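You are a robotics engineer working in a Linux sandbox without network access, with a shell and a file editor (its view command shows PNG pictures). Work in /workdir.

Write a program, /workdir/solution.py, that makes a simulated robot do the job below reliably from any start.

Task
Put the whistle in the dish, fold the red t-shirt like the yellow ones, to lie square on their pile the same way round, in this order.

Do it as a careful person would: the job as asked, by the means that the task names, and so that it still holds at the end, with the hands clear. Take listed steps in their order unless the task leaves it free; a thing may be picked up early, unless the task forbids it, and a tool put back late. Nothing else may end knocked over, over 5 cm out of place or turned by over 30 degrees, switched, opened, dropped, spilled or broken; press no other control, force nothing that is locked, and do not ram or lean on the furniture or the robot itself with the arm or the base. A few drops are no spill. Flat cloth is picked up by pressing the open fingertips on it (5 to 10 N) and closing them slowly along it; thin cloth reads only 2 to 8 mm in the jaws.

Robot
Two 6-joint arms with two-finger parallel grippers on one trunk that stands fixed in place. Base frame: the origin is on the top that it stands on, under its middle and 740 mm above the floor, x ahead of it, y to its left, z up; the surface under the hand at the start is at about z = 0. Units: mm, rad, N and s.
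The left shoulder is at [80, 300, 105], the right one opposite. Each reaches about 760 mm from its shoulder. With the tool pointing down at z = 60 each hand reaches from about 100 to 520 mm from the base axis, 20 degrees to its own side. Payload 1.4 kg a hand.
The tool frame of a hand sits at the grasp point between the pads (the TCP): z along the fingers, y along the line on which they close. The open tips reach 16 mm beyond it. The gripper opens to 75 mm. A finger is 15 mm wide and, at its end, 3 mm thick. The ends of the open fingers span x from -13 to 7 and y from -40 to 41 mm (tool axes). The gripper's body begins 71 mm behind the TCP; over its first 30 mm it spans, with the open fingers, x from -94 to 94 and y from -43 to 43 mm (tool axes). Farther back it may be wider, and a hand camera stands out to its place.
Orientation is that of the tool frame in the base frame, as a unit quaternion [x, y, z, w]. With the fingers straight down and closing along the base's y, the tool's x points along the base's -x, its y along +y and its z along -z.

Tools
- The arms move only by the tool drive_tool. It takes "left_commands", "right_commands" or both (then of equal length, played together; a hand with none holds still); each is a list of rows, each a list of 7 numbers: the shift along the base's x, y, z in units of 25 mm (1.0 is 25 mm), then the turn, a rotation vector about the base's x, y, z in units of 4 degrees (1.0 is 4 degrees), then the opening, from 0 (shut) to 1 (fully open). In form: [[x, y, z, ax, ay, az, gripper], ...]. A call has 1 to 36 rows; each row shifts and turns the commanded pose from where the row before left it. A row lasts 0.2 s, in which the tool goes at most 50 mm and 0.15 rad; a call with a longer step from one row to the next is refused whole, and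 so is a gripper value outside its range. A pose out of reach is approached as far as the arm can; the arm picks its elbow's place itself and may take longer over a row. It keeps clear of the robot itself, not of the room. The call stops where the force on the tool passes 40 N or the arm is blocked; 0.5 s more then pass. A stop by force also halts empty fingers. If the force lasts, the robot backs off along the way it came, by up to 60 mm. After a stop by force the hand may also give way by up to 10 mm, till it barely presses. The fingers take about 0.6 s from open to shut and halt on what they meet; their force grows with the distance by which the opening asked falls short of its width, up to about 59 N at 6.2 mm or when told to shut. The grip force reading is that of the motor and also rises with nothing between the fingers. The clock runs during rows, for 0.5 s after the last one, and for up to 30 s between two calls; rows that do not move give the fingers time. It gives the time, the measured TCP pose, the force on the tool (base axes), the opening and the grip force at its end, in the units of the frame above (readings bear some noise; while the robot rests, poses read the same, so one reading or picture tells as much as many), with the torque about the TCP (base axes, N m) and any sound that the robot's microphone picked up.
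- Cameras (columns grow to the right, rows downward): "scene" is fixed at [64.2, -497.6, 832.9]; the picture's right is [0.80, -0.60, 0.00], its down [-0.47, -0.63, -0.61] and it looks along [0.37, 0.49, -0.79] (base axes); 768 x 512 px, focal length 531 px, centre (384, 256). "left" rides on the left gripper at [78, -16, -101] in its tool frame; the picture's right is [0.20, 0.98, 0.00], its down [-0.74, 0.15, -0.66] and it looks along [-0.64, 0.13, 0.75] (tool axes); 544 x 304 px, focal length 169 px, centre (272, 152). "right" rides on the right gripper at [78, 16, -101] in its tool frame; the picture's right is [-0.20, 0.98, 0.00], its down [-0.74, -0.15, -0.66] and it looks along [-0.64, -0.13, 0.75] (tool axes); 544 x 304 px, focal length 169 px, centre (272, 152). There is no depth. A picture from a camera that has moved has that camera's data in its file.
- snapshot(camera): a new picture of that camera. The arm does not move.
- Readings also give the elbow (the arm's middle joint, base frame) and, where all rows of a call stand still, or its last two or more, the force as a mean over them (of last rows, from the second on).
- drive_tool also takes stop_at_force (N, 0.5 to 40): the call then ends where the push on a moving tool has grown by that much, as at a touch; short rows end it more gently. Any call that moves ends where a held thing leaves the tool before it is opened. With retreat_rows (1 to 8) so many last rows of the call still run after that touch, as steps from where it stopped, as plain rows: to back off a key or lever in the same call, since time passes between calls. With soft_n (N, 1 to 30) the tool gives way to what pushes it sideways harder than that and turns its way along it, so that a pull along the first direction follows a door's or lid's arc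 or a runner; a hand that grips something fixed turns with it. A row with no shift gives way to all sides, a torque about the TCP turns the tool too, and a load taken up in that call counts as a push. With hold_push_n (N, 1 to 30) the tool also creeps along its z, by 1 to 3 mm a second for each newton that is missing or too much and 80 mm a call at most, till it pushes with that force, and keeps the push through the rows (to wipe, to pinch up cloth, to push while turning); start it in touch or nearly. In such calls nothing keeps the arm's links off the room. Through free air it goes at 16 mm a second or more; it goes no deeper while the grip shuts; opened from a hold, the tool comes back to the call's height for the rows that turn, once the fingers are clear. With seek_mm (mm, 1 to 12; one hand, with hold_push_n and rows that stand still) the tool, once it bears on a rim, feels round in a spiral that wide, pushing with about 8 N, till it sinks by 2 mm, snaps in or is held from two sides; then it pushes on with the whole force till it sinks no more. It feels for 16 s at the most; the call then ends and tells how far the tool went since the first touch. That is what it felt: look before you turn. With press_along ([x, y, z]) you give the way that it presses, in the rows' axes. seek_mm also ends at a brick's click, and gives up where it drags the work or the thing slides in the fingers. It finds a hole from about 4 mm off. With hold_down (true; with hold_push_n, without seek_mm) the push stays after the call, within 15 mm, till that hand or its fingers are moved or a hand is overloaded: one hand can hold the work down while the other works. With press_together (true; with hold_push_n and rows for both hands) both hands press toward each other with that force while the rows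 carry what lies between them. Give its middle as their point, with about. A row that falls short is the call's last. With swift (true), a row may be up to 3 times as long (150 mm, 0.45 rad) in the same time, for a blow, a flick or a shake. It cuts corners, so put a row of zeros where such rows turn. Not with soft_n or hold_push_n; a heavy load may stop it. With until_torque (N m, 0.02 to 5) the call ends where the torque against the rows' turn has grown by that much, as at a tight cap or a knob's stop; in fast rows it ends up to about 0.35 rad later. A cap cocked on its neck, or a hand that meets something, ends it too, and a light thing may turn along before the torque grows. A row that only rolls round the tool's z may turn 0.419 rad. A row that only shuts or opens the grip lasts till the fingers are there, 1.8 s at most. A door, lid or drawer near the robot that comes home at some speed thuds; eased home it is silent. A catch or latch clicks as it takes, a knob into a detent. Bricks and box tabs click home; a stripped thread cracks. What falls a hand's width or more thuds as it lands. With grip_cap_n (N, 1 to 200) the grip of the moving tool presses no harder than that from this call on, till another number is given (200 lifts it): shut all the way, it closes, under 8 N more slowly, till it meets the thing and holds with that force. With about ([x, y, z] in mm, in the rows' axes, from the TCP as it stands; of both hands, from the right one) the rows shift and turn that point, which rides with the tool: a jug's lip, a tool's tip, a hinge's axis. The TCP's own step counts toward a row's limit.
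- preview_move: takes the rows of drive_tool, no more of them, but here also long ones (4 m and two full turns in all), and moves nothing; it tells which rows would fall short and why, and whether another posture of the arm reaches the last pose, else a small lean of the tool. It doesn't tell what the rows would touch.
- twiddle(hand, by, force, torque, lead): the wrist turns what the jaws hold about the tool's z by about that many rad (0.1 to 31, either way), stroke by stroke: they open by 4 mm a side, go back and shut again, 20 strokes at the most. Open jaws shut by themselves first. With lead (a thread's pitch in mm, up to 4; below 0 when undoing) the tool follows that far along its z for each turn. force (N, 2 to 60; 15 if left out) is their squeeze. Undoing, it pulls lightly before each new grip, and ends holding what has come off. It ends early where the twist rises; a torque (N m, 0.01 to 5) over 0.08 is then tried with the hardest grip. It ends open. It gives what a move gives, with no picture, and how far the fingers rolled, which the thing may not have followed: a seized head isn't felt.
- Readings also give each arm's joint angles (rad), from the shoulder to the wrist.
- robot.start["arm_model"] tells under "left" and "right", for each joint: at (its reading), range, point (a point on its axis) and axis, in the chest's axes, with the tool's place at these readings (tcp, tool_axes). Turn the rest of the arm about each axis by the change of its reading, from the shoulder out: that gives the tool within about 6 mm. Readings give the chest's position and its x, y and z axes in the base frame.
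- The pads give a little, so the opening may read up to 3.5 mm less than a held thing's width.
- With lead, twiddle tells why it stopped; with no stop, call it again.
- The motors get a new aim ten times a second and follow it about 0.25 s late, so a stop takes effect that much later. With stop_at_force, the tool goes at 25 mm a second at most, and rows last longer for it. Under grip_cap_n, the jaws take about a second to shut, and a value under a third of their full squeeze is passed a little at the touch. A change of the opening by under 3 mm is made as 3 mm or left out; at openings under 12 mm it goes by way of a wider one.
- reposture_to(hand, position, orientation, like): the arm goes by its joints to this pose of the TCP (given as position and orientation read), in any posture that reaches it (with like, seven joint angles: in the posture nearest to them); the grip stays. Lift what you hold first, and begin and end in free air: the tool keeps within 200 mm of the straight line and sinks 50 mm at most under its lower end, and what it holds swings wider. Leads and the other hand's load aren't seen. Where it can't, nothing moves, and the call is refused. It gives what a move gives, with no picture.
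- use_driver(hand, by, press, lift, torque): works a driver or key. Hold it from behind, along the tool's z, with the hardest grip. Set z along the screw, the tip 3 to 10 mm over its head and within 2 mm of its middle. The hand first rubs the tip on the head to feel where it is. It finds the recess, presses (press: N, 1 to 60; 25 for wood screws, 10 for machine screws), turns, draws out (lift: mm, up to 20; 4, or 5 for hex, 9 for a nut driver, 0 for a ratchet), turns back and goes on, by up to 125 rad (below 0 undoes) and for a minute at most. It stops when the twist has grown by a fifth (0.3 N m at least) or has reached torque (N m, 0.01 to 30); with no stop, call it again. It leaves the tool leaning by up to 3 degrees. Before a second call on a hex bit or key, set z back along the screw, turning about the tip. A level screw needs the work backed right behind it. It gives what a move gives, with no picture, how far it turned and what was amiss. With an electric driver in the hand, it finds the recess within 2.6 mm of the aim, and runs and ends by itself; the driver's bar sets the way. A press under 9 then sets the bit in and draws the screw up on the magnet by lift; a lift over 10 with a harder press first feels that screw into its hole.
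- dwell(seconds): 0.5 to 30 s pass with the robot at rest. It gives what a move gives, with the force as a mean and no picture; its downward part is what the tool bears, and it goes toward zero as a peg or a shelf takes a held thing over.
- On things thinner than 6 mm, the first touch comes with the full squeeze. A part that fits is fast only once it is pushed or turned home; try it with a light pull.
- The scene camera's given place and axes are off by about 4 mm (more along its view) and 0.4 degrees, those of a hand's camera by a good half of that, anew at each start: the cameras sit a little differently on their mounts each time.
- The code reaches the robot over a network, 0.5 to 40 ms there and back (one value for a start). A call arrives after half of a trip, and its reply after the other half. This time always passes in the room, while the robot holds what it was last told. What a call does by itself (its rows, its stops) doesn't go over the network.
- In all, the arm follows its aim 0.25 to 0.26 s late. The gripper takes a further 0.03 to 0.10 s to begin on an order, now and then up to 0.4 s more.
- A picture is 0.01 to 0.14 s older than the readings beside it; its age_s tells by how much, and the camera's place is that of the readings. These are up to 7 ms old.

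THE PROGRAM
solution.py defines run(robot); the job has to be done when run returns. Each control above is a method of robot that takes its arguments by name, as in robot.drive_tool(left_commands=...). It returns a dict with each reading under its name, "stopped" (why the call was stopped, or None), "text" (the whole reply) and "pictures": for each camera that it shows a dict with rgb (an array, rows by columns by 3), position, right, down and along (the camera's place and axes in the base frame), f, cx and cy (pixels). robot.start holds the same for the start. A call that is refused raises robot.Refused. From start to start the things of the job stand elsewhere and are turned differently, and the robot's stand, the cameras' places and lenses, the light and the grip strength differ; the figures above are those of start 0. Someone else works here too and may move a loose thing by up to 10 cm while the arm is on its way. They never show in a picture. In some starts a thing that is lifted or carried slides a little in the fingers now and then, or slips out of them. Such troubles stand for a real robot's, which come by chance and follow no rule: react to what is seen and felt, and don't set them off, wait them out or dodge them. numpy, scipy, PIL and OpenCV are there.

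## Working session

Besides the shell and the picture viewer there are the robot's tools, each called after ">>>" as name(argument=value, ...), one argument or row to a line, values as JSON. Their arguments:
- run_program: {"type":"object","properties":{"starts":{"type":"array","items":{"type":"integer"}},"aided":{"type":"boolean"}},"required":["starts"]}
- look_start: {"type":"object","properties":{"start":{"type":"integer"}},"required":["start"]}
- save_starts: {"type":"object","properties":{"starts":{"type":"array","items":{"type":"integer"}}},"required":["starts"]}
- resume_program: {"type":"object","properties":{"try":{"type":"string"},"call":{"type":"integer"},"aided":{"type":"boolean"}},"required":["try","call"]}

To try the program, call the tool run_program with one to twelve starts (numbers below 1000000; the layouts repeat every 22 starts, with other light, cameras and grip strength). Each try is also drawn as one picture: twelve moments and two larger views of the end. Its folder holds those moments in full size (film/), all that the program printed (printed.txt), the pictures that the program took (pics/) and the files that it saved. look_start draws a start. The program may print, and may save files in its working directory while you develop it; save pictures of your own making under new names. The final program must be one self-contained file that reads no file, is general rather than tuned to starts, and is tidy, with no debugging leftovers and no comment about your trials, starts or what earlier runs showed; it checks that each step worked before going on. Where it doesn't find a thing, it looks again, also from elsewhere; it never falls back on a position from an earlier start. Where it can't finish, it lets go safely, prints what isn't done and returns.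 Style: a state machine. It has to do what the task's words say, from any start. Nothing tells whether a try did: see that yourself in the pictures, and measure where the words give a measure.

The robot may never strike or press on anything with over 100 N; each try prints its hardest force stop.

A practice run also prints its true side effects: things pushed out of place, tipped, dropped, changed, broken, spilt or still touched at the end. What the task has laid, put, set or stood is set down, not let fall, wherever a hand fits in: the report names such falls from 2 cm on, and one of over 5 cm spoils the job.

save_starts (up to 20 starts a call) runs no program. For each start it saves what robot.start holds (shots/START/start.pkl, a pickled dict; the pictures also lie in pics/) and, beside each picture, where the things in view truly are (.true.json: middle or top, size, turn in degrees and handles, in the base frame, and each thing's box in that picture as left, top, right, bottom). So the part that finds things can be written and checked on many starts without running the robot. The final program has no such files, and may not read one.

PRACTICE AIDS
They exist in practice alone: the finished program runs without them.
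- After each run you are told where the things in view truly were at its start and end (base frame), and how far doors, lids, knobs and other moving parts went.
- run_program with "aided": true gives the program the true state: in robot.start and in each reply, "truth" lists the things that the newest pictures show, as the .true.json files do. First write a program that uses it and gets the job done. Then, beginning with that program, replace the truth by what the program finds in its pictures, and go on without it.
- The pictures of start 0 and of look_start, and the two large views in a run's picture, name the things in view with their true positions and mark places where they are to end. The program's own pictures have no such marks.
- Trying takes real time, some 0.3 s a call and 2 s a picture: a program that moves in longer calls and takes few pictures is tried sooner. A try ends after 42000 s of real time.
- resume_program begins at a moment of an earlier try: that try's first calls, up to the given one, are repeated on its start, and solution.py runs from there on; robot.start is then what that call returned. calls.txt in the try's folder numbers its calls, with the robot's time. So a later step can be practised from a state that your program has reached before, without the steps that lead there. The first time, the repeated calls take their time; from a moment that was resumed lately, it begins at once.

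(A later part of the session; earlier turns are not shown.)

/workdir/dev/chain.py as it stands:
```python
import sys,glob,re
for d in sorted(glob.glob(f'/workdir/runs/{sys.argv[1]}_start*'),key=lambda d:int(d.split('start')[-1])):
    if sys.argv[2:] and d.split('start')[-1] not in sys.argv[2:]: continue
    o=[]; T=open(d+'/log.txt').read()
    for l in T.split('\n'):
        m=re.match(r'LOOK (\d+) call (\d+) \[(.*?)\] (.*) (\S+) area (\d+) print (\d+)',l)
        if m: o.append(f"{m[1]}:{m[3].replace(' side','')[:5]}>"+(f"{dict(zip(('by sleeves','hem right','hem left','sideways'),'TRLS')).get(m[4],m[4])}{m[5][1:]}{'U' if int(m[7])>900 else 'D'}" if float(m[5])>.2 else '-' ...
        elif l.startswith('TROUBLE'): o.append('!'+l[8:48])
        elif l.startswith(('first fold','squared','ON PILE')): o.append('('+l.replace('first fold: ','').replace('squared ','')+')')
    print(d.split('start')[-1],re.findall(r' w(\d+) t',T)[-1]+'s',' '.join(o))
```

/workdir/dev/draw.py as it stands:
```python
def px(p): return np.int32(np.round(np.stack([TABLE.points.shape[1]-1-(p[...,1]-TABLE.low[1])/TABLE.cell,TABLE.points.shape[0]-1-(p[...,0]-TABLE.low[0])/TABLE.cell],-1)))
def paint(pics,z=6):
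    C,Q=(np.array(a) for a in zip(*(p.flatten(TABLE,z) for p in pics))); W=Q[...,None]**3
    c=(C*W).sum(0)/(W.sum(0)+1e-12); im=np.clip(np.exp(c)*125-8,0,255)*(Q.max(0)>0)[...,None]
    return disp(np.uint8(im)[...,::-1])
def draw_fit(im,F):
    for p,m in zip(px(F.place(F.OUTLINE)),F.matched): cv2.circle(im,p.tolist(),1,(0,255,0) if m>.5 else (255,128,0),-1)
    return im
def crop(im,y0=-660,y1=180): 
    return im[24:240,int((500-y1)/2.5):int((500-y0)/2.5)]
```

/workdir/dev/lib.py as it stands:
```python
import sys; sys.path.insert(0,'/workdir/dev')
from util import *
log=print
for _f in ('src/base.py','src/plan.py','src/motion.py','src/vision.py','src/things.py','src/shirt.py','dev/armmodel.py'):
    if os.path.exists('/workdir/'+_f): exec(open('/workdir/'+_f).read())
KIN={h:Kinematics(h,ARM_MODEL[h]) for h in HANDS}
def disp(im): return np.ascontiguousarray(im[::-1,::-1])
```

>>> run_program(
  starts=[198,199,200,201,202,203,204,205,206,207,208,209],
  aided=true,
)

```text
start 198: the program ran to its end; ended at 324 s after 236 calls; force stops 0; side effects: none; picture: runs/055_start198/film.png
truly, at the start (base frame, mm): whistle middle [472.0, 152.0, 11.0], turned 66.0 degrees; dish top [505.0, 248.0, 4.0], turned -170.0 degrees; red t-shirt middle [394.0, -366.0, 28.0], its own corners (two of the hem, then the upper outer ends) [[420.0, -312.0, 36.0], [419.0, -369.0, 1.0], [364.0, -412.0, 1.0], [396.0, -258.0, 15.0]], the middle of its top edge [337.0, -343.0, 2.0], 20% lying open; folded yellow t-shirt middle [282.0, 242.0, 39.0], turned 86.0 degrees; folded yellow t-shirt middle [279.0, 248.0, 18.0], turned 86.0 degrees; dish middle [505.0, 248.0, 9.0], turned -170.0 degrees; laundry board middle [281.0, 244.0, 4.0], turned 86.0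 degrees
truly, at the end (base frame, mm): whistle middle [508.0, 245.0, 15.0], turned 10.0 degrees; dish top [505.0, 248.0, 4.0], turned -170.0 degrees; red t-shirt middle [305.0, 244.0, 65.0], its own corners (two of the hem, then the upper outer ends) [[237.0, 185.0, 51.0], [259.0, 340.0, 48.0], [247.0, 247.0, 51.0], [253.0, 220.0, 53.0]], the middle of its top edge [187.0, 269.0, 51.0], 31% lying open
truly, parts that move: bedside lamp switch slides from 0 (shut) to 2 (open) mm: -0 at the start, -0 to -0 on the way, -0 at the end
Not done: the red t-shirt does not lie neatly folded on the pile.

start 199: the program ran to its end; ended at 334 s after 257 calls; force stops 0; side effects: none; picture: runs/055_start199/film.png
truly, at the start (base frame, mm): whistle middle [507.0, 156.0, 11.0], turned 118.0 degrees; dish top [514.0, 308.0, 4.0], turned 95.0 degrees; red t-shirt middle [316.0, -334.0, 28.0], its own corners (two of the hem, then the upper outer ends) [[316.0, -274.0, 36.0], [340.0, -325.0, 1.0], [311.0, -388.0, 1.0], [270.0, -237.0, 15.0]], the middle of its top edge [256.0, -339.0, 2.0], 20% lying open; folded yellow t-shirt middle [280.0, 222.0, 39.0], turned 84.0 degrees; dish middle [514.0, 308.0, 9.0], turned 95.0 degrees; folded yellow t-shirt middle [278.0, 230.0, 18.0], turned 84.0 degrees; laundry board middle [279.0, 224.0, 4.0], turned 84.0 degrees
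truly, at the end (base frame, mm): whistle middle [520.0, 304.0, 15.0], turned 98.0 degrees; dish top [514.0, 308.0, 4.0], turned 95.0 degrees; red t-shirt middle [331.0, 163.0, 47.0], its own corners (two of the hem, then the upper outer ends) [[245.0, 137.0, 50.0], [274.0, 258.0, 54.0], [257.0, 156.0, 54.0], [344.0, 190.0, 65.0]], the middle of its top edge [201.0, 175.0, 51.0], 29% lying open; folded yellow t-shirt middle [280.0, 222.0, 39.0], turned 85.0 degrees
truly, parts that move: bedside lamp switch slides from 0 (shut) to 2 (open) mm: -0 at the start, -0 to -0 on the way, -0 at the end
Not done: the red t-shirt does not lie neatly folded on the pile.

start 200: the program ran to its end; ended at 335 s after 239 calls; force stops 0; side effects: none; picture: runs/055_start200/film.png
truly, at the start (base frame, mm): whistle middle [513.0, 158.0, 11.0], turned 81.0 degrees; dish top [521.0, 288.0, 4.0], turned 81.0 degrees; red t-shirt middle [371.0, -285.0, 28.0], its own corners (two of the hem, then the upper outer ends) [[361.0, -226.0, 36.0], [393.0, -272.0, 1.0], [374.0, -339.0, 1.0], [310.0, -196.0, 15.0]], the middle of its top edge [312.0, -300.0, 2.0], 20% lying open; folded yellow t-shirt middle [292.0, 261.0, 39.0], turned 83.0 degrees; folded yellow t-shirt middle [290.0, 271.0, 18.0], turned 82.0 degrees; laundry board middle [291.0, 263.0, 4.0], turned 82.0 degrees; dish middle [521.0, 288.0, 9.0], turned 81.0 degrees
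truly, at the end (base frame, mm): whistle middle [527.0, 285.0, 15.0], turned 84.0 degrees; dish top [521.0, 288.0, 4.0], turned 81.0 degrees; red t-shirt middle [333.0, 275.0, 63.0], its own corners (two of the hem, then the upper outer ends) [[245.0, 257.0, 51.0], [307.0, 350.0, 50.0], [270.0, 285.0, 55.0], [298.0, 313.0, 72.0]], the middle of its top edge [206.0, 291.0, 51.0], 29% lying open; folded yellow t-shirt middle [292.0, 261.0, 39.0], turned 83.0 degrees
truly, parts that move: bedside lamp switch slides from 0 (shut) to 2 (open) mm: -0 at the start, -0 to -0 on the way, -0 at the end
Not done: the red t-shirt does not lie neatly folded on the pile.

start 201: the program ran to its end; ended at 287 s after 223 calls; force stops 0; side effects: none; picture: runs/055_start201/film.png
truly, at the start (base frame, mm): whistle middle [435.0, 11.0, 11.0], turned 66.0 degrees; dish top [466.0, 142.0, 4.0], turned 92.0 degrees; red t-shirt middle [318.0, -468.0, 28.0], its own corners (two of the hem, then the upper outer ends) [[312.0, -408.0, 36.0], [341.0, -457.0, 1.0], [317.0, -523.0, 1.0], [263.0, -375.0, 15.0]], the middle of its top edge [258.0, -478.0, 2.0], 20% lying open; dish middle [466.0, 142.0, 9.0], turned 92.0 degrees; folded yellow t-shirt middle [262.0, 121.0, 39.0], turned 92.0 degrees; folded yellow t-shirt middle [256.0, 123.0, 18.0], turned 91.0 degrees; laundry board middle [261.0, 123.0, 4.0], turned 92.0 degrees
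truly, at the end (base frame, mm): whistle middle [462.0, 142.0, 15.0], turned 99.0 degrees; dish top [465.0, 142.0, 4.0], turned 92.0 degrees; red t-shirt middle [201.0, -270.0, 6.0], its own corners (two of the hem, then the upper outer ends) [[297.0, -225.0, 16.0], [63.0, -54.0, 13.0], [381.0, -143.0, 5.0], [127.0, -523.0, 19.0]], the middle of its top edge [326.0, -395.0, 2.0], 61% lying open
truly, parts that move: bedside lamp switch slides from 0 (shut) to 2 (open) mm: -0 at the start, -0 to -0 on the way, -0 at the end
Not done: the red t-shirt does not lie neatly folded on the pile.

start 202: the program ran to its end; ended at 227 s after 177 calls; force stops 0; side effects: none; picture: runs/055_start202/film.png
truly, at the start (base frame, mm): whistle middle [488.0, 130.0, 11.0], turned 105.0 degrees; dish top [506.0, 265.0, 4.0], turned -18.0 degrees; red t-shirt middle [401.0, -391.0, 28.0], its own corners (two of the hem, then the upper outer ends) [[405.0, -331.0, 36.0], [426.0, -384.0, 1.0], [391.0, -445.0, 1.0], [363.0, -290.0, 15.0]], the middle of its top edge [341.0, -391.0, 2.0], 20% lying open; dish middle [506.0, 265.0, 9.0], turned -18.0 degrees; folded yellow t-shirt middle [289.0, 207.0, 39.0], turned 91.0 degrees; folded yellow t-shirt middle [285.0, 209.0, 18.0], turned 90.0 degrees; laundry board middle [288.0, 208.0, 4.0], turned 91.0 degrees
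truly, at the end (base frame, mm): whistle middle [513.0, 261.0, 15.0], turned 159.0 degrees; dish top [506.0, 265.0, 4.0], turned -18.0 degrees; red t-shirt middle [326.0, 206.0, 66.0], its own corners (two of the hem, then the upper outer ends) [[244.0, 163.0, 52.0], [267.0, 269.0, 51.0], [258.0, 190.0, 58.0], [278.0, 231.0, 73.0]], the middle of its top edge [219.0, 224.0, 55.0], 27% lying open; folded yellow t-shirt middle [289.0, 207.0, 39.0], turned 91.0 degrees
truly, parts that move: bedside lamp switch slides from 0 (shut) to 2 (open) mm: -0 at the start, -0 to -0 on the way, -0 at the end
Not done: the red t-shirt does not lie neatly folded on the pile.

start 203: the program ran to its end; ended at 300 s after 229 calls; force stops 0; side effects: none; picture: runs/055_start203/film.png
truly, at the start (base frame, mm): whistle middle [491.0, 132.0, 11.0], turned 98.0 degrees; dish top [517.0, 302.0, 4.0], turned 66.0 degrees; red t-shirt middle [437.0, -344.0, 28.0], its own corners (two of the hem, then the upper outer ends) [[448.0, -285.0, 36.0], [462.0, -340.0, 1.0], [420.0, -396.0, 1.0], [411.0, -239.0, 15.0]], the middle of its top edge [377.0, -337.0, 2.0], 20% lying open; folded yellow t-shirt middle [291.0, 261.0, 39.0], turned 90.0 degrees; folded yellow t-shirt middle [288.0, 264.0, 18.0], turned 89.0 degrees; laundry board middle [290.0, 262.0, 4.0], turned 90.0 degrees; dish middle [517.0, 302.0, 9.0], turned 66.0 degrees
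truly, at the end (base frame, mm): whistle middle [515.0, 299.0, 15.0], turned 62.0 degrees; dish top [518.0, 301.0, 4.0], turned 66.0 degrees; red t-shirt middle [319.0, 265.0, 64.0], its own corners (two of the hem, then the upper outer ends) [[237.0, 154.0, 35.0], [267.0, 330.0, 58.0], [234.0, 258.0, 51.0], [269.0, 271.0, 70.0]], the middle of its top edge [205.0, 281.0, 52.0], 31% lying open; folded yellow t-shirt middle [291.0, 261.0, 39.0], turned 90.0 degrees
truly, parts that move: bedside lamp switch slides from 0 (shut) to 2 (open) mm: -0 at the start, -0 to -0 on the way, -0 at the end
Not done: the red t-shirt does not lie neatly folded on the pile.

start 204: the program ran to its end; ended at 285 s after 210 calls; force stops 0; side effects: none; picture: runs/055_start204/film.png
truly, at the start (base frame, mm): whistle middle [499.0, 132.0, 11.0], turned 83.0 degrees; dish top [516.0, 255.0, 4.0], turned 113.0 degrees; red t-shirt middle [355.0, -298.0, 28.0], its own corners (two of the hem, then the upper outer ends) [[345.0, -239.0, 36.0], [377.0, -286.0, 1.0], [357.0, -352.0, 1.0], [295.0, -209.0, 15.0]], the middle of its top edge [296.0, -312.0, 2.0], 20% lying open; folded yellow t-shirt middle [288.0, 255.0, 39.0], turned 92.0 degrees; folded yellow t-shirt middle [282.0, 256.0, 18.0], turned 92.0 degrees; laundry board middle [286.0, 256.0, 4.0], turned 92.0 degrees; dish middle [516.0, 255.0, 9.0], turned 113.0 degrees
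truly, at the end (base frame, mm): whistle middle [522.0, 250.0, 15.0], turned 111.0 degrees; dish top [516.0, 255.0, 4.0], turned 113.0 degrees; red t-shirt middle [306.0, 258.0, 65.0], its own corners (two of the hem, then the upper outer ends) [[223.0, 148.0, 30.0], [230.0, 298.0, 54.0], [238.0, 225.0, 53.0], [258.0, 292.0, 76.0]], the middle of its top edge [190.0, 278.0, 55.0], 29% lying open; folded yellow t-shirt middle [288.0, 255.0, 39.0], turned 92.0 degrees
Not done: the red t-shirt does not lie neatly folded on the pile.

start 205: the program ran to its end; ended at 262 s after 194 calls; force stops 0; side effects: none; picture: runs/055_start205/film.png
truly, at the start (base frame, mm): whistle middle [497.0, 100.0, 11.0], turned 84.0 degrees; dish top [506.0, 302.0, 4.0], turned 89.0 degrees; red t-shirt middle [384.0, -338.0, 28.0], its own corners (two of the hem, then the upper outer ends) [[385.0, -278.0, 36.0], [409.0, -330.0, 1.0], [377.0, -392.0, 1.0], [341.0, -240.0, 15.0]], the middle of its top edge [324.0, -342.0, 2.0], 20% lying open; folded yellow t-shirt middle [293.0, 225.0, 39.0], turned 89.0 degrees; dish middle [506.0, 302.0, 9.0], turned 89.0 degrees; folded yellow t-shirt middle [290.0, 230.0, 18.0], turned 88.0 degrees; laundry board middle [292.0, 227.0, 4.0], turned 88.0 degrees
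truly, at the end (base frame, mm): whistle middle [509.0, 300.0, 15.0], turned 85.0 degrees; dish top [504.0, 302.0, 4.0], turned 89.0 degrees; red t-shirt middle [215.0, -213.0, 10.0], its own corners (two of the hem, then the upper outer ends) [[299.0, -146.0, 15.0], [146.0, 12.0, 6.0], [380.0, -108.0, 6.0], [123.0, -439.0, 17.0]], the middle of its top edge [328.0, -331.0, 2.0], 53% lying open; folded yellow t-shirt middle [293.0, 225.0, 39.0], turned 89.0 degrees
truly, parts that move: bedside lamp switch slides from 0 (shut) to 2 (open) mm: -0 at the start, -0 to -0 on the way, -0 at the end
Not done: the red t-shirt does not lie neatly folded on the pile.

start 206: the program ran to its end; ended at 259 s after 195 calls; force stops 0; side effects: none; picture: runs/055_start206/film.png
truly, at the start (base frame, mm): whistle middle [510.0, 130.0, 11.0], turned 76.0 degrees; dish top [491.0, 267.0, 4.0], turned -97.0 degrees; red t-shirt middle [363.0, -368.0, 28.0], its own corners (two of the hem, then the upper outer ends) [[357.0, -308.0, 36.0], [386.0, -357.0, 1.0], [361.0, -422.0, 1.0], [309.0, -275.0, 15.0]], the middle of its top edge [303.0, -378.0, 2.0], 20% lying open; dish middle [491.0, 267.0, 9.0], turned -97.0 degrees; folded yellow t-shirt middle [282.0, 194.0, 39.0], turned 79.0 degrees; folded yellow t-shirt middle [280.0, 204.0, 18.0], turned 79.0 degrees; laundry board middle [281.0, 196.0, 4.0], turned 79.0 degrees
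truly, at the end (base frame, mm): whistle middle [495.0, 265.0, 15.0], turned 82.0 degrees; dish top [491.0, 267.0, 4.0], turned -98.0 degrees; red t-shirt middle [251.0, -193.0, 6.0], its own corners (two of the hem, then the upper outer ends) [[111.0, 20.0, 7.0], [328.0, 28.0, 2.0], [469.0, -290.0, 13.0], [258.0, -278.0, 15.0]], the middle of its top edge [236.0, -384.0, 2.0], 73% lying open; folded yellow t-shirt middle [282.0, 194.0, 39.0], turned 79.0 degrees
truly, parts that move: bedside lamp switch slides from 0 (shut) to 2 (open) mm: -0 at the start, -0 to -0 on the way, -0 at the end
Not done: the red t-shirt does not lie neatly folded on the pile.

start 207: the program ran to its end; ended at 254 s after 288 calls; force stops 0; side effects: none; picture: runs/055_start207/film.png
truly, at the start (base frame, mm): whistle middle [445.0, 59.0, 11.0], turned 94.0 degrees; dish top [462.0, 223.0, 4.0], turned 87.0 degrees; red t-shirt middle [304.0, -411.0, 28.0], its own corners (two of the hem, then the upper outer ends) [[321.0, -353.0, 36.0], [330.0, -409.0, 1.0], [283.0, -461.0, 1.0], [288.0, -304.0, 15.0]], the middle of its top edge [245.0, -398.0, 2.0], 20% lying open; dish middle [462.0, 223.0, 9.0], turned 87.0 degrees; folded yellow t-shirt middle [255.0, 109.0, 39.0], turned 84.0 degrees; folded yellow t-shirt middle [253.0, 117.0, 18.0], turned 83.0 degrees; laundry board middle [254.0, 111.0, 4.0], turned 83.0 degrees
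truly, at the end (base frame, mm): whistle middle [405.0, 18.0, 11.0], turned 100.0 degrees; dish top [462.0, 223.0, 4.0], turned 87.0 degrees; red t-shirt middle [304.0, -411.0, 28.0], its own corners (two of the hem, then the upper outer ends) [[321.0, -353.0, 36.0], [330.0, -409.0, 1.0], [283.0, -461.0, 1.0], [288.0, -304.0, 15.0]], the middle of its top edge [245.0, -398.0, 2.0], 20% lying open
Not done: the whistle is not in the dish.
Not done: the red t-shirt does not lie neatly folded on the pile.

start 208: the program ran to its end; ended at 311 s after 231 calls; force stops 0; side effects: none; picture: runs/055_start208/film.png
truly, at the start (base frame, mm): whistle middle [526.0, 52.0, 11.0], turned 97.0 degrees; dish top [504.0, 218.0, 4.0], turned -99.0 degrees; red t-shirt middle [339.0, -436.0, 28.0], its own corners (two of the hem, then the upper outer ends) [[346.0, -376.0, 36.0], [364.0, -431.0, 1.0], [326.0, -489.0, 1.0], [306.0, -333.0, 15.0]], the middle of its top edge [278.0, -433.0, 2.0], 20% lying open; dish middle [504.0, 218.0, 9.0], turned -99.0 degrees; folded yellow t-shirt middle [281.0, 125.0, 39.0], turned 100.0 degrees; folded yellow t-shirt middle [276.0, 122.0, 18.0], turned 99.0 degrees; laundry board middle [279.0, 126.0, 4.0], turned 99.0 degrees
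truly, at the end (base frame, mm): whistle middle [505.0, 216.0, 15.0], turned 82.0 degrees; dish top [504.0, 218.0, 4.0], turned -99.0 degrees; red t-shirt middle [295.0, 126.0, 64.0], its own corners (two of the hem, then the upper outer ends) [[236.0, 14.0, 44.0], [212.0, 189.0, 60.0], [229.0, 103.0, 60.0], [239.0, 139.0, 76.0]], the middle of its top edge [171.0, 116.0, 51.0], 31% lying open; folded yellow t-shirt middle [281.0, 125.0, 39.0], turned 100.0 degrees
truly, parts that move: bedside lamp switch slides from 0 (shut) to 2 (open) mm: -0 at the start, -0 to -0 on the way, -0 at the end

start 209: the program ran to its end; ended at 364 s after 270 calls; force stops 0; side effects: none; picture: runs/055_start209/film.png
truly, at the start (base frame, mm): whistle middle [512.0, 131.0, 11.0], turned 83.0 degrees; dish top [513.0, 259.0, 4.0], turned 98.0 degrees; red t-shirt middle [372.0, -365.0, 28.0], its own corners (two of the hem, then the upper outer ends) [[392.0, -308.0, 36.0], [398.0, -365.0, 1.0], [348.0, -414.0, 1.0], [363.0, -258.0, 15.0]], the middle of its top edge [314.0, -349.0, 2.0], 20% lying open; folded yellow t-shirt middle [304.0, 216.0, 39.0], turned 101.0 degrees; folded yellow t-shirt middle [299.0, 213.0, 18.0], turned 100.0 degrees; dish middle [513.0, 259.0, 9.0], turned 98.0 degrees; laundry board middle [303.0, 218.0, 4.0], turned 100.0 degrees
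truly, at the end (base frame, mm): whistle middle [517.0, 256.0, 15.0], turned 94.0 degrees; dish top [514.0, 259.0, 4.0], turned 98.0 degrees; red t-shirt middle [334.0, 215.0, 63.0], its own corners (two of the hem, then the upper outer ends) [[260.0, 127.0, 53.0], [249.0, 276.0, 57.0], [273.0, 182.0, 55.0], [300.0, 236.0, 71.0]], the middle of its top edge [216.0, 194.0, 51.0], 30% lying open; folded yellow t-shirt middle [304.0, 216.0, 39.0], turned 101.0 degrees; folded yellow t-shirt middle [299.0, 213.0, 18.0], turned 100.0 degrees
truly, parts that move: bedside lamp switch slides from 0 (shut) to 2 (open) mm: -0 at the start, -0 to -0 on the way, -0 at the end
```

```bash
cd /workdir && export PYTHONDONTWRITEBYTECODE=1; python3 dev/chain.py 055; python3 dev/hang.py 055; python3 dev/halfs.py 055; grep -H "ON PILE" runs/055_*/log.txt | cut -c1-200; R=70 SC=2.0 COLS=6 python3 dev/late.py 055 'half|stack'
```

```text
198 3288s !the whistle is not in the jaws @ 1:>- 2:drag>- 3:ends>- 4:drag>- 5:ends>L.82U 6:side>S.84D 7:side>S.88U 8:first>S.82D (<277,-235 92d 410x272> [25,60] 0.93) (collar 92 hem 236 111738) 9:secon>- (<229,-232 92d 418x182> [13.86,2.43] 0.97) (<229,-232 92d 418x182> [13.86,2.43] 0.97) 10:half>- (<267,-58 92d 227x190> [10.31,1.70] 0.97) (ON PILE <295,251 -10d 220x209> <282,244 -4d 222x189> [[17,8],[-26,28],[-7,-7],[-2,12]] [11.54,10.50] 0.93 True) 11:stack>- 12:stack>-
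199 3329s 1:>- 2:drag>- 3:ends>L.24D 4:drag>- 5:ends>R.88D 6:sleev>T.85D 7:diago>L.81D 8:side>S.88U 9:first>S.84D (<268,-232 91d 414x253> [21,63] 0.93) (collar 81 hem 219 105906) 10:secon>- (<222,-228 88d 420x173> [13.46,5.44] 0.95) (<222,-228 88d 420x173> [13.46,5.44] 0.95) 11:half>- (<253,-108 92d 221x202> [10.82,13.21] 0.93) !a hand fell short of its goal @arrive>mo 12:half>R.21U (ON PILE <315,177 -15d 222x191> <279,224 -8d 221x194> [[50,-54],[-58,-28],[-35,30],[28,56]] [10.93,4.65] 0.94 True) 13:stack>R.21U 14:stack>R.22U
200 3549s 1:>- 2:drag>- 3:drag>- 4:ends>L.85U 5:side>S.86D 6:side>S.71U 7:diago>L.82D 8:side>S.81U 9:first>S.73D (<270,-219 91d 400x241> [21,58] 0.94) (collar 80 hem 213 97962) 10:secon>- (<228,-217 89d 410x172> [14.85,4.07] 0.96) (<228,-217 89d 410x172> [14.85,4.07] 0.96) 11:half>- (<247,-103 92d 212x190> [9.94,2.27] 0.96) (ON PILE <318,275 -11d 226x182> <293,260 -7d 224x189> [[28,9],[-30,22],[-19,-29],[17,-15]] [8.90,5.74] 0.95 True) 12:stack>- 13:stack>-
201 2629s !the whistle is not in the jaws @ !stopped in row 1 (left hand): the held t 1:>- 2:drag>L.25D 3:drag>- 4:ends>S.53U 5:diago>L.57D 6:side>S.70U 7:diago>L.83D 8:side>S.68U 9:diago>L.87D
202 2583s 1:>- 2:drag>- 3:ends>L.84D 4:side>S.88U 5:first>S.85D (<279,-224 88d 424x267> [14.14,64] 0.93) (collar 109 hem 236 113312) 6:secon>- (<233,-217 84d 427x181> [9.99,14.01] 0.96) (<233,-217 84d 427x181> [9.99,14.01] 0.96) 7:half>- (<257,-84 81d 222x186> [8.50,6.43] 0.96) (ON PILE <326,201 -4d 208x188> <297,200 0d 222x182> [[25,-6],[-45,8],[-32,-9],[12,5]] [6.18,5.46] 0.95 True) 8:stack>- 9:stack>-
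203 3197s 1:>- 2:drag>- 3:ends>- 4:drag>- 5:ends>L.90U 6:side>S.79D 7:side>S.85U 8:first>S.87D (<288,-232 91d 415x273> [22,52] 0.92) (collar 90 hem 247 111375) 9:secon>- (<235,-230 91d 422x180> [14.32,7.65] 0.96) (<235,-230 91d 422x180> [14.32,7.65] 0.96) 10:half>- (<277,-72 88d 212x188> [10.77,3.80] 0.97) (ON PILE <314,261 -3d 216x208> <295,262 0d 222x187> [[18,4],[-30,14],[-21,6],[8,16]] [9.72,17.04] 0.93 True) 11:stack>- 12:stack>-
204 3062s 1:>- 2:drag>- 3:drag>L.24D 4:ends>L.88U 5:side>S.86D 6:side>S.81U 7:first>S.87D (<285,-236 88d 422x276> [19.33,49] 0.92) (collar 85 hem 252 112944) 8:secon>- (<228,-226 88d 429x169> [15.23,4.76] 0.98) (<228,-226 88d 429x169> [15.23,4.76] 0.98) 9:half>- (<252,-73 87d 208x173> [23,17.86] 0.97) (ON PILE <307,245 1d 214x201> <297,247 0d 222x187> [[1,6],[-15,3],[-18,11],[4,7]] [10.04,16.15] 0.93 True) 10:stack>- 11:stack>-
205 2565s 1:>- 2:drag>L.27D 3:ends>L.37D 4:drag>- 5:ends>L.87U 6:side>S.84D 7:side>S.75U 8:first>S.65D (<272,-237 84d 412x243> [20,35] 0.93) (collar 74 hem 233 97438) 9:side>S.53D 10:diago>L.74D
206 2564s 1:>- !a hand is empty @grasp>take>check_hold 2:>- 3:drag>- 4:drag>- 5:ends>L.30U 6:drag>- 7:drag>- 8:ends>S.43U 9:diago>L.85D !a hand is empty @grasp>take>check_hold 10:diago>L.82D 11:side>S.81D
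207 346s !the whistle is not in the jaws @ !a thing does not stay put @close_look !a thing does not stay put @close_look !a thing does not stay put @close_look !a thing does not stay put @close_look !a thing does not stay put @close_look !a thing does not stay put @close_look !a thing does not stay put @close_look !the whistle is not in the jaws @ !the whistle is not in the jaws @ !the whistle is not in the jaws @
208 3134s 1:>- 2:drag>- 3:drag>L.29D 4:drag>- 5:ends>T.89U 6:diago>L.89D 7:side>S.85U 8:first>S.87D (<286,-266 92d 404x279> [22,53] 0.91) (collar 90 hem 249 109762) 9:secon>- (<236,-265 90d 421x176> [12.08,3.64] 0.97) (<236,-265 90d 421x176> [12.08,3.64] 0.97) !a hand is empty @turn_over>grasp>take>ch 10:secon>- (<233,-262 91d 419x180> [12.56,1.68] 0.96) (<233,-262 91d 419x180> [12.56,1.68] 0.96) 11:half>- (<268,-156 93d 217x184> [8.92,4.73] 0.97) (ON PILE <295,113 10d 228x196> <293,117 9d 224x186> [[0,1],[-0,-2],[-3,10],[3,7]] [9.26,9.18] 0.94 True) 12:stack>-
209 3622s 1:>- 2:drag>L.23D 3:ends>R.22D 4:drag>- 5:ends>R.83D 6:sleev>T.76D 7:diago>L.69U 8:side>S.86U 9:first>S.89D (<284,-233 90d 413x270> [17.69,52] 0.92) (collar 91 hem 241 110850) 10:secon>- (<236,-229 90d 419x178> [14.03,3.99] 0.96) (<236,-229 90d 419x178> [14.03,3.99] 0.96) 11:half>- (<252,-70 86d 211x186> [10.25,3.17] 0.97) (ON PILE <325,200 10d 223x190> <307,204 11d 222x186> [[16,-8],[-21,-4],[-17,5],[12,10]] [11.73,9.54] 0.97 True) 12:stack>-
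055_start198
  0 l    0   57   23 r   -0  -57   13 | N  200   19    2 | Hl  175   63    9 Hr  177   -9   16 | S  126  -30   15 ,   76   53    6 | c   82    7   11 top 40.0
  1 l  -72   57  303 r  -88  -51  313 | N  -74   55  105 | Hl  -44  126  162 Hr  -48  -31  123 | S  -46   23  159 ,  -61   40  185 | c  -65   26  227 top 341.0
  2 l   97   49   73 r  100  -54   75 | N  -98   21   51 | Hl  -30   97   48 Hr  -42  -60   51 | S  -35    3   51 ,  -28  -24   54 | c   22    4   65 top 89.0
055_start199
  0 l    0   63   10 r   -0  -63   12 | N  183   40    2 | Hl  146   93   29 Hr  156   31    4 | S  120  -18    9 ,   47   59   18 | c   66   18   13 top 55.0
  1 l  -77   62  289 r  -90  -51  302 | N  -85   31   87 | Hl  -46   98  139 Hr  -51  -20  116 | S  -57    0  132 ,  -73   53  225 | c  -67   13  214 top 317.0
055_start200
  0 l    0   66   16 r    0  -66   11 | N  186   40    2 | Hl  119  107   36 Hr  158   13    9 | S  102   -7   10 ,   52   65    6 | c   65   21   12 top 45.0
  1 l  -96   62  288 r -112  -49  290 | N -108   36   77 | Hl  -54  122  164 Hr  -70    5  111 | S  -83   12  142 ,  -92   61  183 | c  -93   23  206 top 309.0
  2 l   92   68   70 r   80  -37   79 | N -107   31   51 | Hl   -4   91   50 Hr  -60   -1   51 | S  -36   28   56 ,  -11   56   70 | c   23   21   65 top 96.0
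055_start202
  0 l   -0   56   16 r    0  -56    8 | N  178   32    2 | Hl  148   57   12 Hr  153   -7   20 | S   81  -42   16 ,   58   54    5 | c   60    9   12 top 43.0
  1 l  -81   54  301 r  -82  -66  291 | N  -87   39   81 | Hl  -50   82  142 Hr  -59  -29  117 | S  -82    3  138 ,  -91   55  192 | c  -76    9  210 top 319.0
  2 l  109   53   68 r  100  -71   71 | N  -70   17   55 | Hl  -21   62   51 Hr  -47  -43   54 | S  -31  -17   59 ,  -11   23   73 | c   35   -2   66 top 92.0
055_start203
  0 l    0   52   13 r    0  -52    9 | N  178   22    2 | Hl  151   32    5 Hr  167  -10   13 | S  113  -35   13 ,   53   46    6 | c   65    5   11 top 36.0
  1 l  -83   61  289 r  -85  -60  292 | N -100   26   85 | Hl  -62   77  136 Hr  -81  -80  107 | S  -69    3  128 ,  -85   25  175 | c  -78    9  209 top 316.0
  2 l   92   61   68 r  100  -54   71 | N  -88   25   53 | Hl  -24   69   59 Hr  -53 -108   36 | S  -57   -2   51 ,  -22   11   71 | c   24    6   64 top 90.0
055_start204
  0 l    0   60    8 r   -0  -60   11 | N  175   46    2 | Hl  144   60   10 Hr  172   16   13 | S  113  -34   14 ,   46   71    6 | c   67   16   13 top 51.0
  1 l  -80   66  280 r  -84  -62  310 | N  -96   25   89 | Hl  -56   48  122 Hr  -86  -88  104 | S  -72  -14  127 ,  -78   61  194 | c  -78   11  207 top 318.0
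  2 l   85   61   67 r  112  -66   69 | N  -99   30   59 | Hl  -56   46   55 Hr  -69 -104   30 | S  -51  -27   54 ,  -28   40   77 | c   17    3   65 top 95.0
055_start208
  0 l    0   60   13 r    0  -60   14 | N  185   51    2 | Hl  127   75   36 Hr  163   10   16 | S  107  -36   15 ,   56   60    5 | c   69   19   13 top 52.0
  1 l -123   56  294 r -119  -59  300 | N -122   39   81 | Hl  -69   67  142 Hr -109  -78  107 | S -112   -2  141 , -111   41  172 | c -113    4  207 top 312.0
  2 l   91   57   71 r  105  -54   73 | N -110   10   51 | Hl  -56   74   61 Hr  -63 -103   47 | S  -54  -13   61 ,  -37   22   77 | c   14   -1   64 top 93.0
055_start209
  0 l    0   49    8 r   -0  -49   13 | N  174   11    2 | Hl  148   23    4 Hr  163  -10    4 | S   89  -51   16 ,   54   45    5 | c   59    1   11 top 38.0
  1 l  -91   59  289 r  -99  -65  290 | N -101    2   82 | Hl  -74   62  115 Hr  -87  -51  108 | S  -81  -26  132 , -102   33  185 | c  -93   -0  205 top 310.0
  2 l   97   63   71 r   94  -65   75 | N  -92    2   51 | Hl  -43   69   57 Hr  -60  -76   52 | S  -37  -26   56 ,   -0   20   73 | c   25   -4   66 top 94.0
198 <229,-232 92d 418x182> ['[[280,-41,0],[161,-41,-0]] {left:[296,-385,20] right:[171,-389,20]}']
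   0 Hl  256  -36  18 Hr  201  -19  11 gap  55 N  238 -442   2 [[136.0, -23.0], [167.0, -439.0], [329.0, -427.0], [298.0, -30.0]]
   1 Hl  298  203 125 Hr  222  193 116 gap  76 N  272 -171   2 l  316  207 114 w3.0 r  190  199 103 w3.2 sep 127
   2 Hl  313 -124  28 Hr  248 -131  24 gap  65 N  273 -170   2 l  341  -99  17 w3.0 r  207 -118  21 w3.2 sep 135
   3 Hl  317 -152  11 Hr  248 -147  16 gap  69 N  272 -171   2 [[173.0, 36.0], [192.0, -164.0], [364.0, -152.0], [358.0, 37.0]]
199 <222,-228 88d 420x173> ['[[274,-46,0],[167,-38,-0]] {left:[273,-386,20] right:[160,-382,20]}']
   0 Hl  253  -35  12 Hr  220  -15   8 gap  33 N  215 -439   2 [[161.0, -446.0], [290.0, -440.0], [293.0, -30.0], [150.0, -17.0]]
   1 Hl  316  182 120 Hr  242  188 124 gap  74 N  260 -191   2 l  326  185 111 w2.5 r  201  204 103 w3.0 sep 127
   2 Hl  311 -133  29 Hr  258 -161  13 gap  53 N  259 -190   2 l  331 -148  20 w2.8 r  214 -130  25 w3.0 sep 118
   3 Hl  307 -194  32 Hr  244 -189   4 gap  63 N  245 -216   2 [[158.0, -3.0], [191.0, -227.0], [330.0, -205.0], [339.0, -9.0]]
200 <228,-217 89d 410x172> ['[[288,-46,0],[172,-36,-0]] {left:[287,-369,20] right:[164,-367,20]}']
   0 Hl  289  -25   4 Hr  200  -13   5 gap  89 N  222 -424   2 [[152.0, -16.0], [149.0, -417.0], [317.0, -400.0], [299.0, -25.0]]
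   1 Hl  341  184 121 Hr  236  171 108 gap 105 N  250 -183   2 l  334  179 107 w2.5 r  203  198 102 w2.9 sep 132
   2 Hl  326 -132  30 Hr  235 -145  20 gap  91 N  253 -188   2 l  327 -136  21 w2.3 r  202 -118  24 w2.9 sep 127
   3 Hl  323 -163  36 Hr  226 -183  10 gap  97 N  247 -213   2 [[149.0, 0.0], [170.0, -208.0], [338.0, -177.0], [324.0, 3.0]]
202 <233,-217 84d 427x181> ['[[306,-25,0],[179,-31,0]] {left:[284,-382,20] right:[151,-369,20]}']
   0 Hl  260  -15  22 Hr  216   -8   7 gap  44 N  227 -424   2 [[137.0, -401.0], [276.0, -440.0], [314.0, 0.0], [150.0, -4.0]]
   1 Hl  320  178 124 Hr  257  185 129 gap  63 N  252 -184   2 l  356  189 114 w2.4 r  225  190 101 w3.1 sep 132
   2 Hl  289 -146  22 Hr  214 -150  23 gap  75 N  252 -184   2 l  301 -148  22 w2.4 r  174 -124  21 w3.1 sep 129
   3 Hl  284 -167  13 Hr  225 -162  21 gap  59 N  253 -190   2 [[165.0, -170.0], [301.0, -209.0], [358.0, 12.0], [185.0, 37.0]]
203 <235,-230 91d 422x180> ['[[290,-43,0],[174,-46,-0]] {left:[298,-387,20] right:[176,-388,20]}']
   0 Hl  242  -43  16 Hr  217  -22   8 gap  25 N  237 -442   2 [[149.0, -23.0], [161.0, -434.0], [333.0, -424.0], [305.0, -21.0]]
   1 Hl  278  181 120 Hr  234  179 134 gap  44 N  273 -170   2 l  328  192 113 w3.3 r  210  192 104 w3.0 sep 119
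   2 Hl  290 -144  22 Hr  238 -148  24 gap  52 N  274 -171   2 l  328 -128  23 w3.0 r  214 -124  20 w3.0 sep 113
   3 Hl  283 -155   4 Hr  247 -166  13 gap  36 N  273 -176   2 [[188.0, -156.0], [370.0, -160.0], [374.0, 19.0], [190.0, 36.0]]
204 <228,-226 88d 429x169> ['[[291,-41,0],[177,-28,0]] {left:[282,-389,20] right:[161,-384,20]}']
   0 Hl  233  -21  14 Hr  206   -4   7 gap  27 N  225 -432   2 [[146.0, -7.0], [170.0, -436.0], [303.0, -427.0], [307.0, -11.0]]
   1 Hl  280  182 117 Hr  234  194 139 gap  46 N  240 -170   2 l  330  191 112 w2.9 r  217  201 113 w2.9 sep 113
   2 Hl  260 -133  22 Hr  205 -138  41 gap  55 N  239 -168   2 l  295 -133  23 w2.9 r  180 -122  21 w2.9 sep 116
   3 Hl  267 -147  12 Hr  217 -167  14 gap  50 N  245 -170   2 [[167.0, -155.0], [323.0, -169.0], [337.0, 22.0], [176.0, 45.0]]
208 <236,-265 90d 421x176> []
   0 Hl  243  -66  14 Hr  206  -48   7 gap  37 N  236 -467   2 [[141.0, -56.0], [166.0, -465.0], [313.0, -465.0], [300.0, -52.0]]
   1 Hl  243  -66  13 Hr  194  -44  19 gap  49 N  241 -464   2 [[131.0, -49.0], [170.0, -465.0], [316.0, -460.0], [299.0, -60.0]]
209 <236,-229 90d 419x178> ['[[291,-46,0],[180,-41,-0]] {left:[294,-385,20] right:[177,-384,20]}']
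   0 Hl  244  -21  22 Hr  222  -13  13 gap  22 N  232 -430   2 [[147.0, -416.0], [312.0, -421.0], [309.0, -8.0], [157.0, -7.0]]
   1 Hl  277  188 130 Hr  242  188 150 gap  35 N  245 -171   2 l  326  196 117 w3.2 r  222  195 117 w3.8 sep 104
   2 Hl  257 -139  16 Hr  227 -151  27 gap  30 N  245 -171   2 l  300 -134  22 w2.9 r  195 -122  22 w3.8 sep 106
   3 Hl  261 -143   5 Hr  234 -157   4 gap  27 N  252 -166   2 [[162.0, -150.0], [302.0, -183.0], [352.0, 31.0], [167.0, 48.0]]
runs/055_start198/log.txt:ON PILE <295,251 -10d 220x209> <282,244 -4d 222x189> [[17,8],[-26,28],[-7,-7],[-2,12]] [11.54,10.50] 0.93 True
runs/055_start199/log.txt:ON PILE <315,177 -15d 222x191> <279,224 -8d 221x194> [[50,-54],[-58,-28],[-35,30],[28,56]] [10.93,4.65] 0.94 True
runs/055_start200/log.txt:ON PILE <318,275 -11d 226x182> <293,260 -7d 224x189> [[28,9],[-30,22],[-19,-29],[17,-15]] [8.90,5.74] 0.95 True
runs/055_start202/log.txt:ON PILE <326,201 -4d 208x188> <297,200 0d 222x182> [[25,-6],[-45,8],[-32,-9],[12,5]] [6.18,5.46] 0.95 True
runs/055_start203/log.txt:ON PILE <314,261 -3d 216x208> <295,262 0d 222x187> [[18,4],[-30,14],[-21,6],[8,16]] [9.72,17.04] 0.93 True
runs/055_start204/log.txt:ON PILE <307,245 1d 214x201> <297,247 0d 222x187> [[1,6],[-15,3],[-18,11],[4,7]] [10.04,16.15] 0.93 True
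runs/055_start208/log.txt:ON PILE <295,113 10d 228x196> <293,117 9d 224x186> [[0,1],[-0,-2],[-3,10],[3,7]] [9.26,9.18] 0.94 True
runs/055_start209/log.txt:ON PILE <325,200 10d 223x190> <307,204 11d 222x186> [[16,-8],[-21,-4],[-17,5],[12,10]] [11.73,9.54] 0.97 True
```

View /workdir/dev/m0.png

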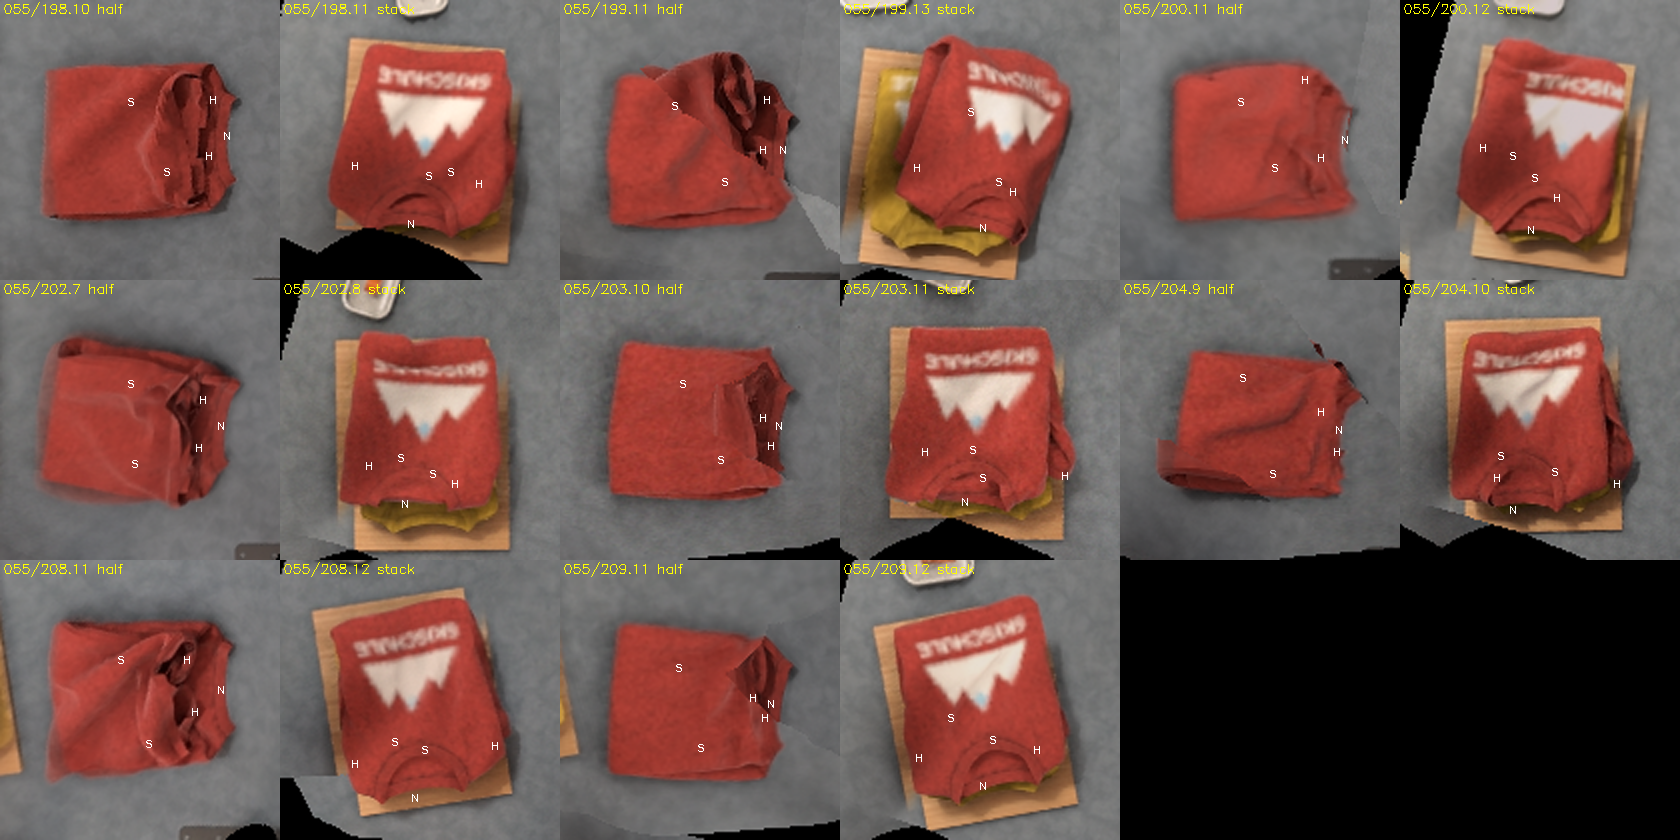

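```bash
cd /workdir && grep -v "snap" runs/055_start207/log.txt | head -70 | cut -c1-200; ls runs/055_start207/pics | head -40 | tr '\n' ' '
```

```text
STATE survey
[2] w3 t2.9 | l [391, 202, 461] F[0, -2, -3] w22.8 g0 | r [256, -555, 368] F[0, -1, 0] w22.8 g0 
[6] w7 t5.1 | l [432, 330, 397] F[2, 0, 3] w22.8 g0 | r [352, -197, 326] F[0, -1, 1] w22.8 g0 
pile <261,118 -6d 211x188> front 547 VARIANT HALF=60
STATE find_whistle
[10] w11 t6.8 | l [438, 336, 387] F[-1, -1, -2] w22.8 g0 | r [353, -198, 323] F[-1, 2, -2] w22.8 g0 
whistle <451,62 -90d 52x25> dish <471,226 87d 103x73>
STATE pick_whistle
[14] w15 t8.9 | l [458, 95, 117] F[-2, 1, -3] w48.6 g0 
close <451,62 -90d 52x25> <455,63 -85d 53x22>
[16] w18 t11.9 | l [447, 65, 57] F[-2, 2, 0] w48.6 g0 
[17] w19 t12.8 | l [437, 61, 40] F[-2, 2, -1] w48.6 g0 
[18] w20 t13.6 | l [443, 65, 41] F[-3, 2, -1] w48.6 g0 
[19] w20 t14.5 | l [444, 62, 26] F[0, -1, 0] w48.6 g0 
[20] w22 t16.4 | l [445, 62, 17] F[0, -1, 5] w48.6 g0 
[21] w23 t17.1 | l [445, 62, 17] F[-1, -1, 3] w48.6 g0 
[22] w25 t20.4 | l [444, 62, 16] F[0, -1, 1] w0.0 g41 
[23] w27 t22.7 | l [442, 65, 92] F[0, 1, -2] w49.0 g0 
TROUBLE the whistle is not in the jaws @
STATE find_whistle
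[24] w30 t25.9 | l [445, 339, 386] F[-1, -1, -2] w22.0 g0 | r [356, -200, 323] F[-1, 0, -1] w22.8 g0 
whistle <234,490 0d 70x18> dish <471,226 87d 103x73>
STATE pick_whistle
[28] w35 t28.9 | l [242, 482, 133] F[0, 1, 1] w49.0 g0 
close <234,490 0d 70x18> None
[31] w39 t31.3 | l [442, 339, 375] F[-2, -1, -3] w22.4 g0 | r [356, -200, 323] F[-1, 0, -2] w22.8 g0 
[35] w44 t35.0 | l [378, 353, 425] F[0, 0, 2] w22.4 g0 | r [373, -352, 400] F[0, 0, 1] w22.8 g0 
[39] w48 t37.3 | l [399, 13, 121] F[0, 0, 0] w48.6 g0 
close <411,23 -83d 43x16> None
[42] w52 t40.3 | l [441, 334, 383] F[2, 1, 3] w21.7 g0 | r [355, -203, 335] F[-1, 0, 0] w22.8 g0 
[46] w56 t43.2 | l [252, 472, 127] F[1, 0, 1] w48.6 g0 
close <229,488 0d 70x22> <235,419 -25d 59x17>
[48] w58 t44.5 | l [257, 400, 117] F[0, 0, 1] w48.6 g0 
close <235,419 -25d 59x17> None
[51] w62 t47.5 | l [436, 333, 383] F[-1, -1, -3] w21.7 g0 | r [354, -199, 322] F[1, 0, -1] w22.8 g0 
TROUBLE a thing does not stay put @close_look
STATE find_whistle
[55] w65 t48.8 | l [439, 335, 390] F[-2, -3, -2] w21.7 g0 | r [354, -199, 322] F[-1, 1, -1] w22.8 g0 
[59] w69 t52.5 | l [378, 355, 416] F[-1, 0, -2] w21.7 g0 | r [374, -348, 401] F[0, -1, -1] w22.8 g0 
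whistle <220,486 0d 62x25> dish <470,226 -90d 100x72>
STATE pick_whistle
[63] w73 t55.1 | l [242, 477, 125] F[0, -1, -1] w48.6 g0 
close <220,486 0d 62x25> <230,422 -27d 63x18>
[65] w75 t56.4 | l [249, 402, 119] F[1, 0, 1] w48.6 g0 
close <230,422 -27d 63x18> <40,469 76d 64x17>
[68] w78 t58.5 | l [58, 505, 104] F[0, 0, 0] w48.6 g0 
close <40,469 76d 64x17> None
[71] w81 t60.5 | l [442, 331, 378] F[0, 0, 1] w24.7 g0 | r [354, -206, 328] F[1, -1, 1] w22.8 g0 
[75] w85 t64.1 | l [375, 357, 428] F[0, 1, 0] w21.7 g0 | r [374, -348, 396] F[0, 1, 0] w22.8 g0 
[79] w89 t66.3 | l [404, 14, 123] F[0, -1, 1] w48.6 g0 
close <411,24 -84d 41x15> None
[82] w93 t69.5 | l [439, 339, 382] F[1, 1, 1] w22.0 g0 | r [352, -203, 334] F[0, 0, 0] w22.8 g0 
[86] w98 t73.2 | l [377, 352, 420] F[0, 0, 0] w22.0 g0 | r [376, -350, 396] F[0, 1, -2] w22.8 g0 
TROUBLE a thing does not stay put @close_look
STATE find_whistle
[90] w103 t76.8 | l [434, 334, 390] F[0, -1, -1] w22.0 g0 | r [353, -204, 334] F[-1, 0, 0] w22.8 g0 
whistle <226,488 0d 70x22> dish <472,225 -90d 102x72>
STATE pick_whistle
[94] w107 t79.6 | l [248, 478, 123] F[0, 1, 1] w49.0 g0 
close <226,488 0d 70x22> None
[97] w110 t82.2 | l [442, 336, 372] F[0, 1, 2] w22.0 g0 | r [355, -198, 322] F[0, -2, 1] w22.8 g0 
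[101] w115 t85.8 | l [377, 353, 428] F[2, 1, 1] w22.0 g0 | r [376, -347, 394] F[0, 0, -3] w22.8 g0 
[105] w119 t88.2 | l [406, 16, 122] F[3, -2, 2] w49.0 g0 
close <410,24 -84d 41x15> None
[108] w123 t91.2 | l [439, 339, 386] F[2, 1, 3] w22.4 g0 | r [353, -205, 335] F[0, 0, 0] w22.8 g0 
[112] w127 t94.0 | l [245, 470, 124] F[0, -1, 0] w48.3 g0 
close <226,486 0d 70x25> <229,419 -23d 65x18>
[114] w129 t95.3 | l [248, 401, 116] F[0, 1, 1] w48.3 g0 
close <229,419 -23d 65x18> <47,469 -90d 60x17>
TROUBLE a thing does not stay put @close_look
000_left.json 000_left.png 000_right.json 000_right.png 000_scene.json 000_scene.png 001_scene.json 001_scene.png 003_scene.json 003_scene.png 004_left.json 004_left.png 005_right.json 005_right.png 007_scene.json 007_scene.png 008_left.json 008_left.png 009_right.json 009_right.png 011_scene.json 011_scene.png 012_left.json 012_left.png 013_right.json 013_right.png 015_left.json 015_left.png 028_scene.json 028_scene.png 029_left.json 029_left.png 030_right.json 030_right.png 032_left.json 032_left.png 033_scene.json 033_scene.png 035_scene.json 035_scene.png 
```

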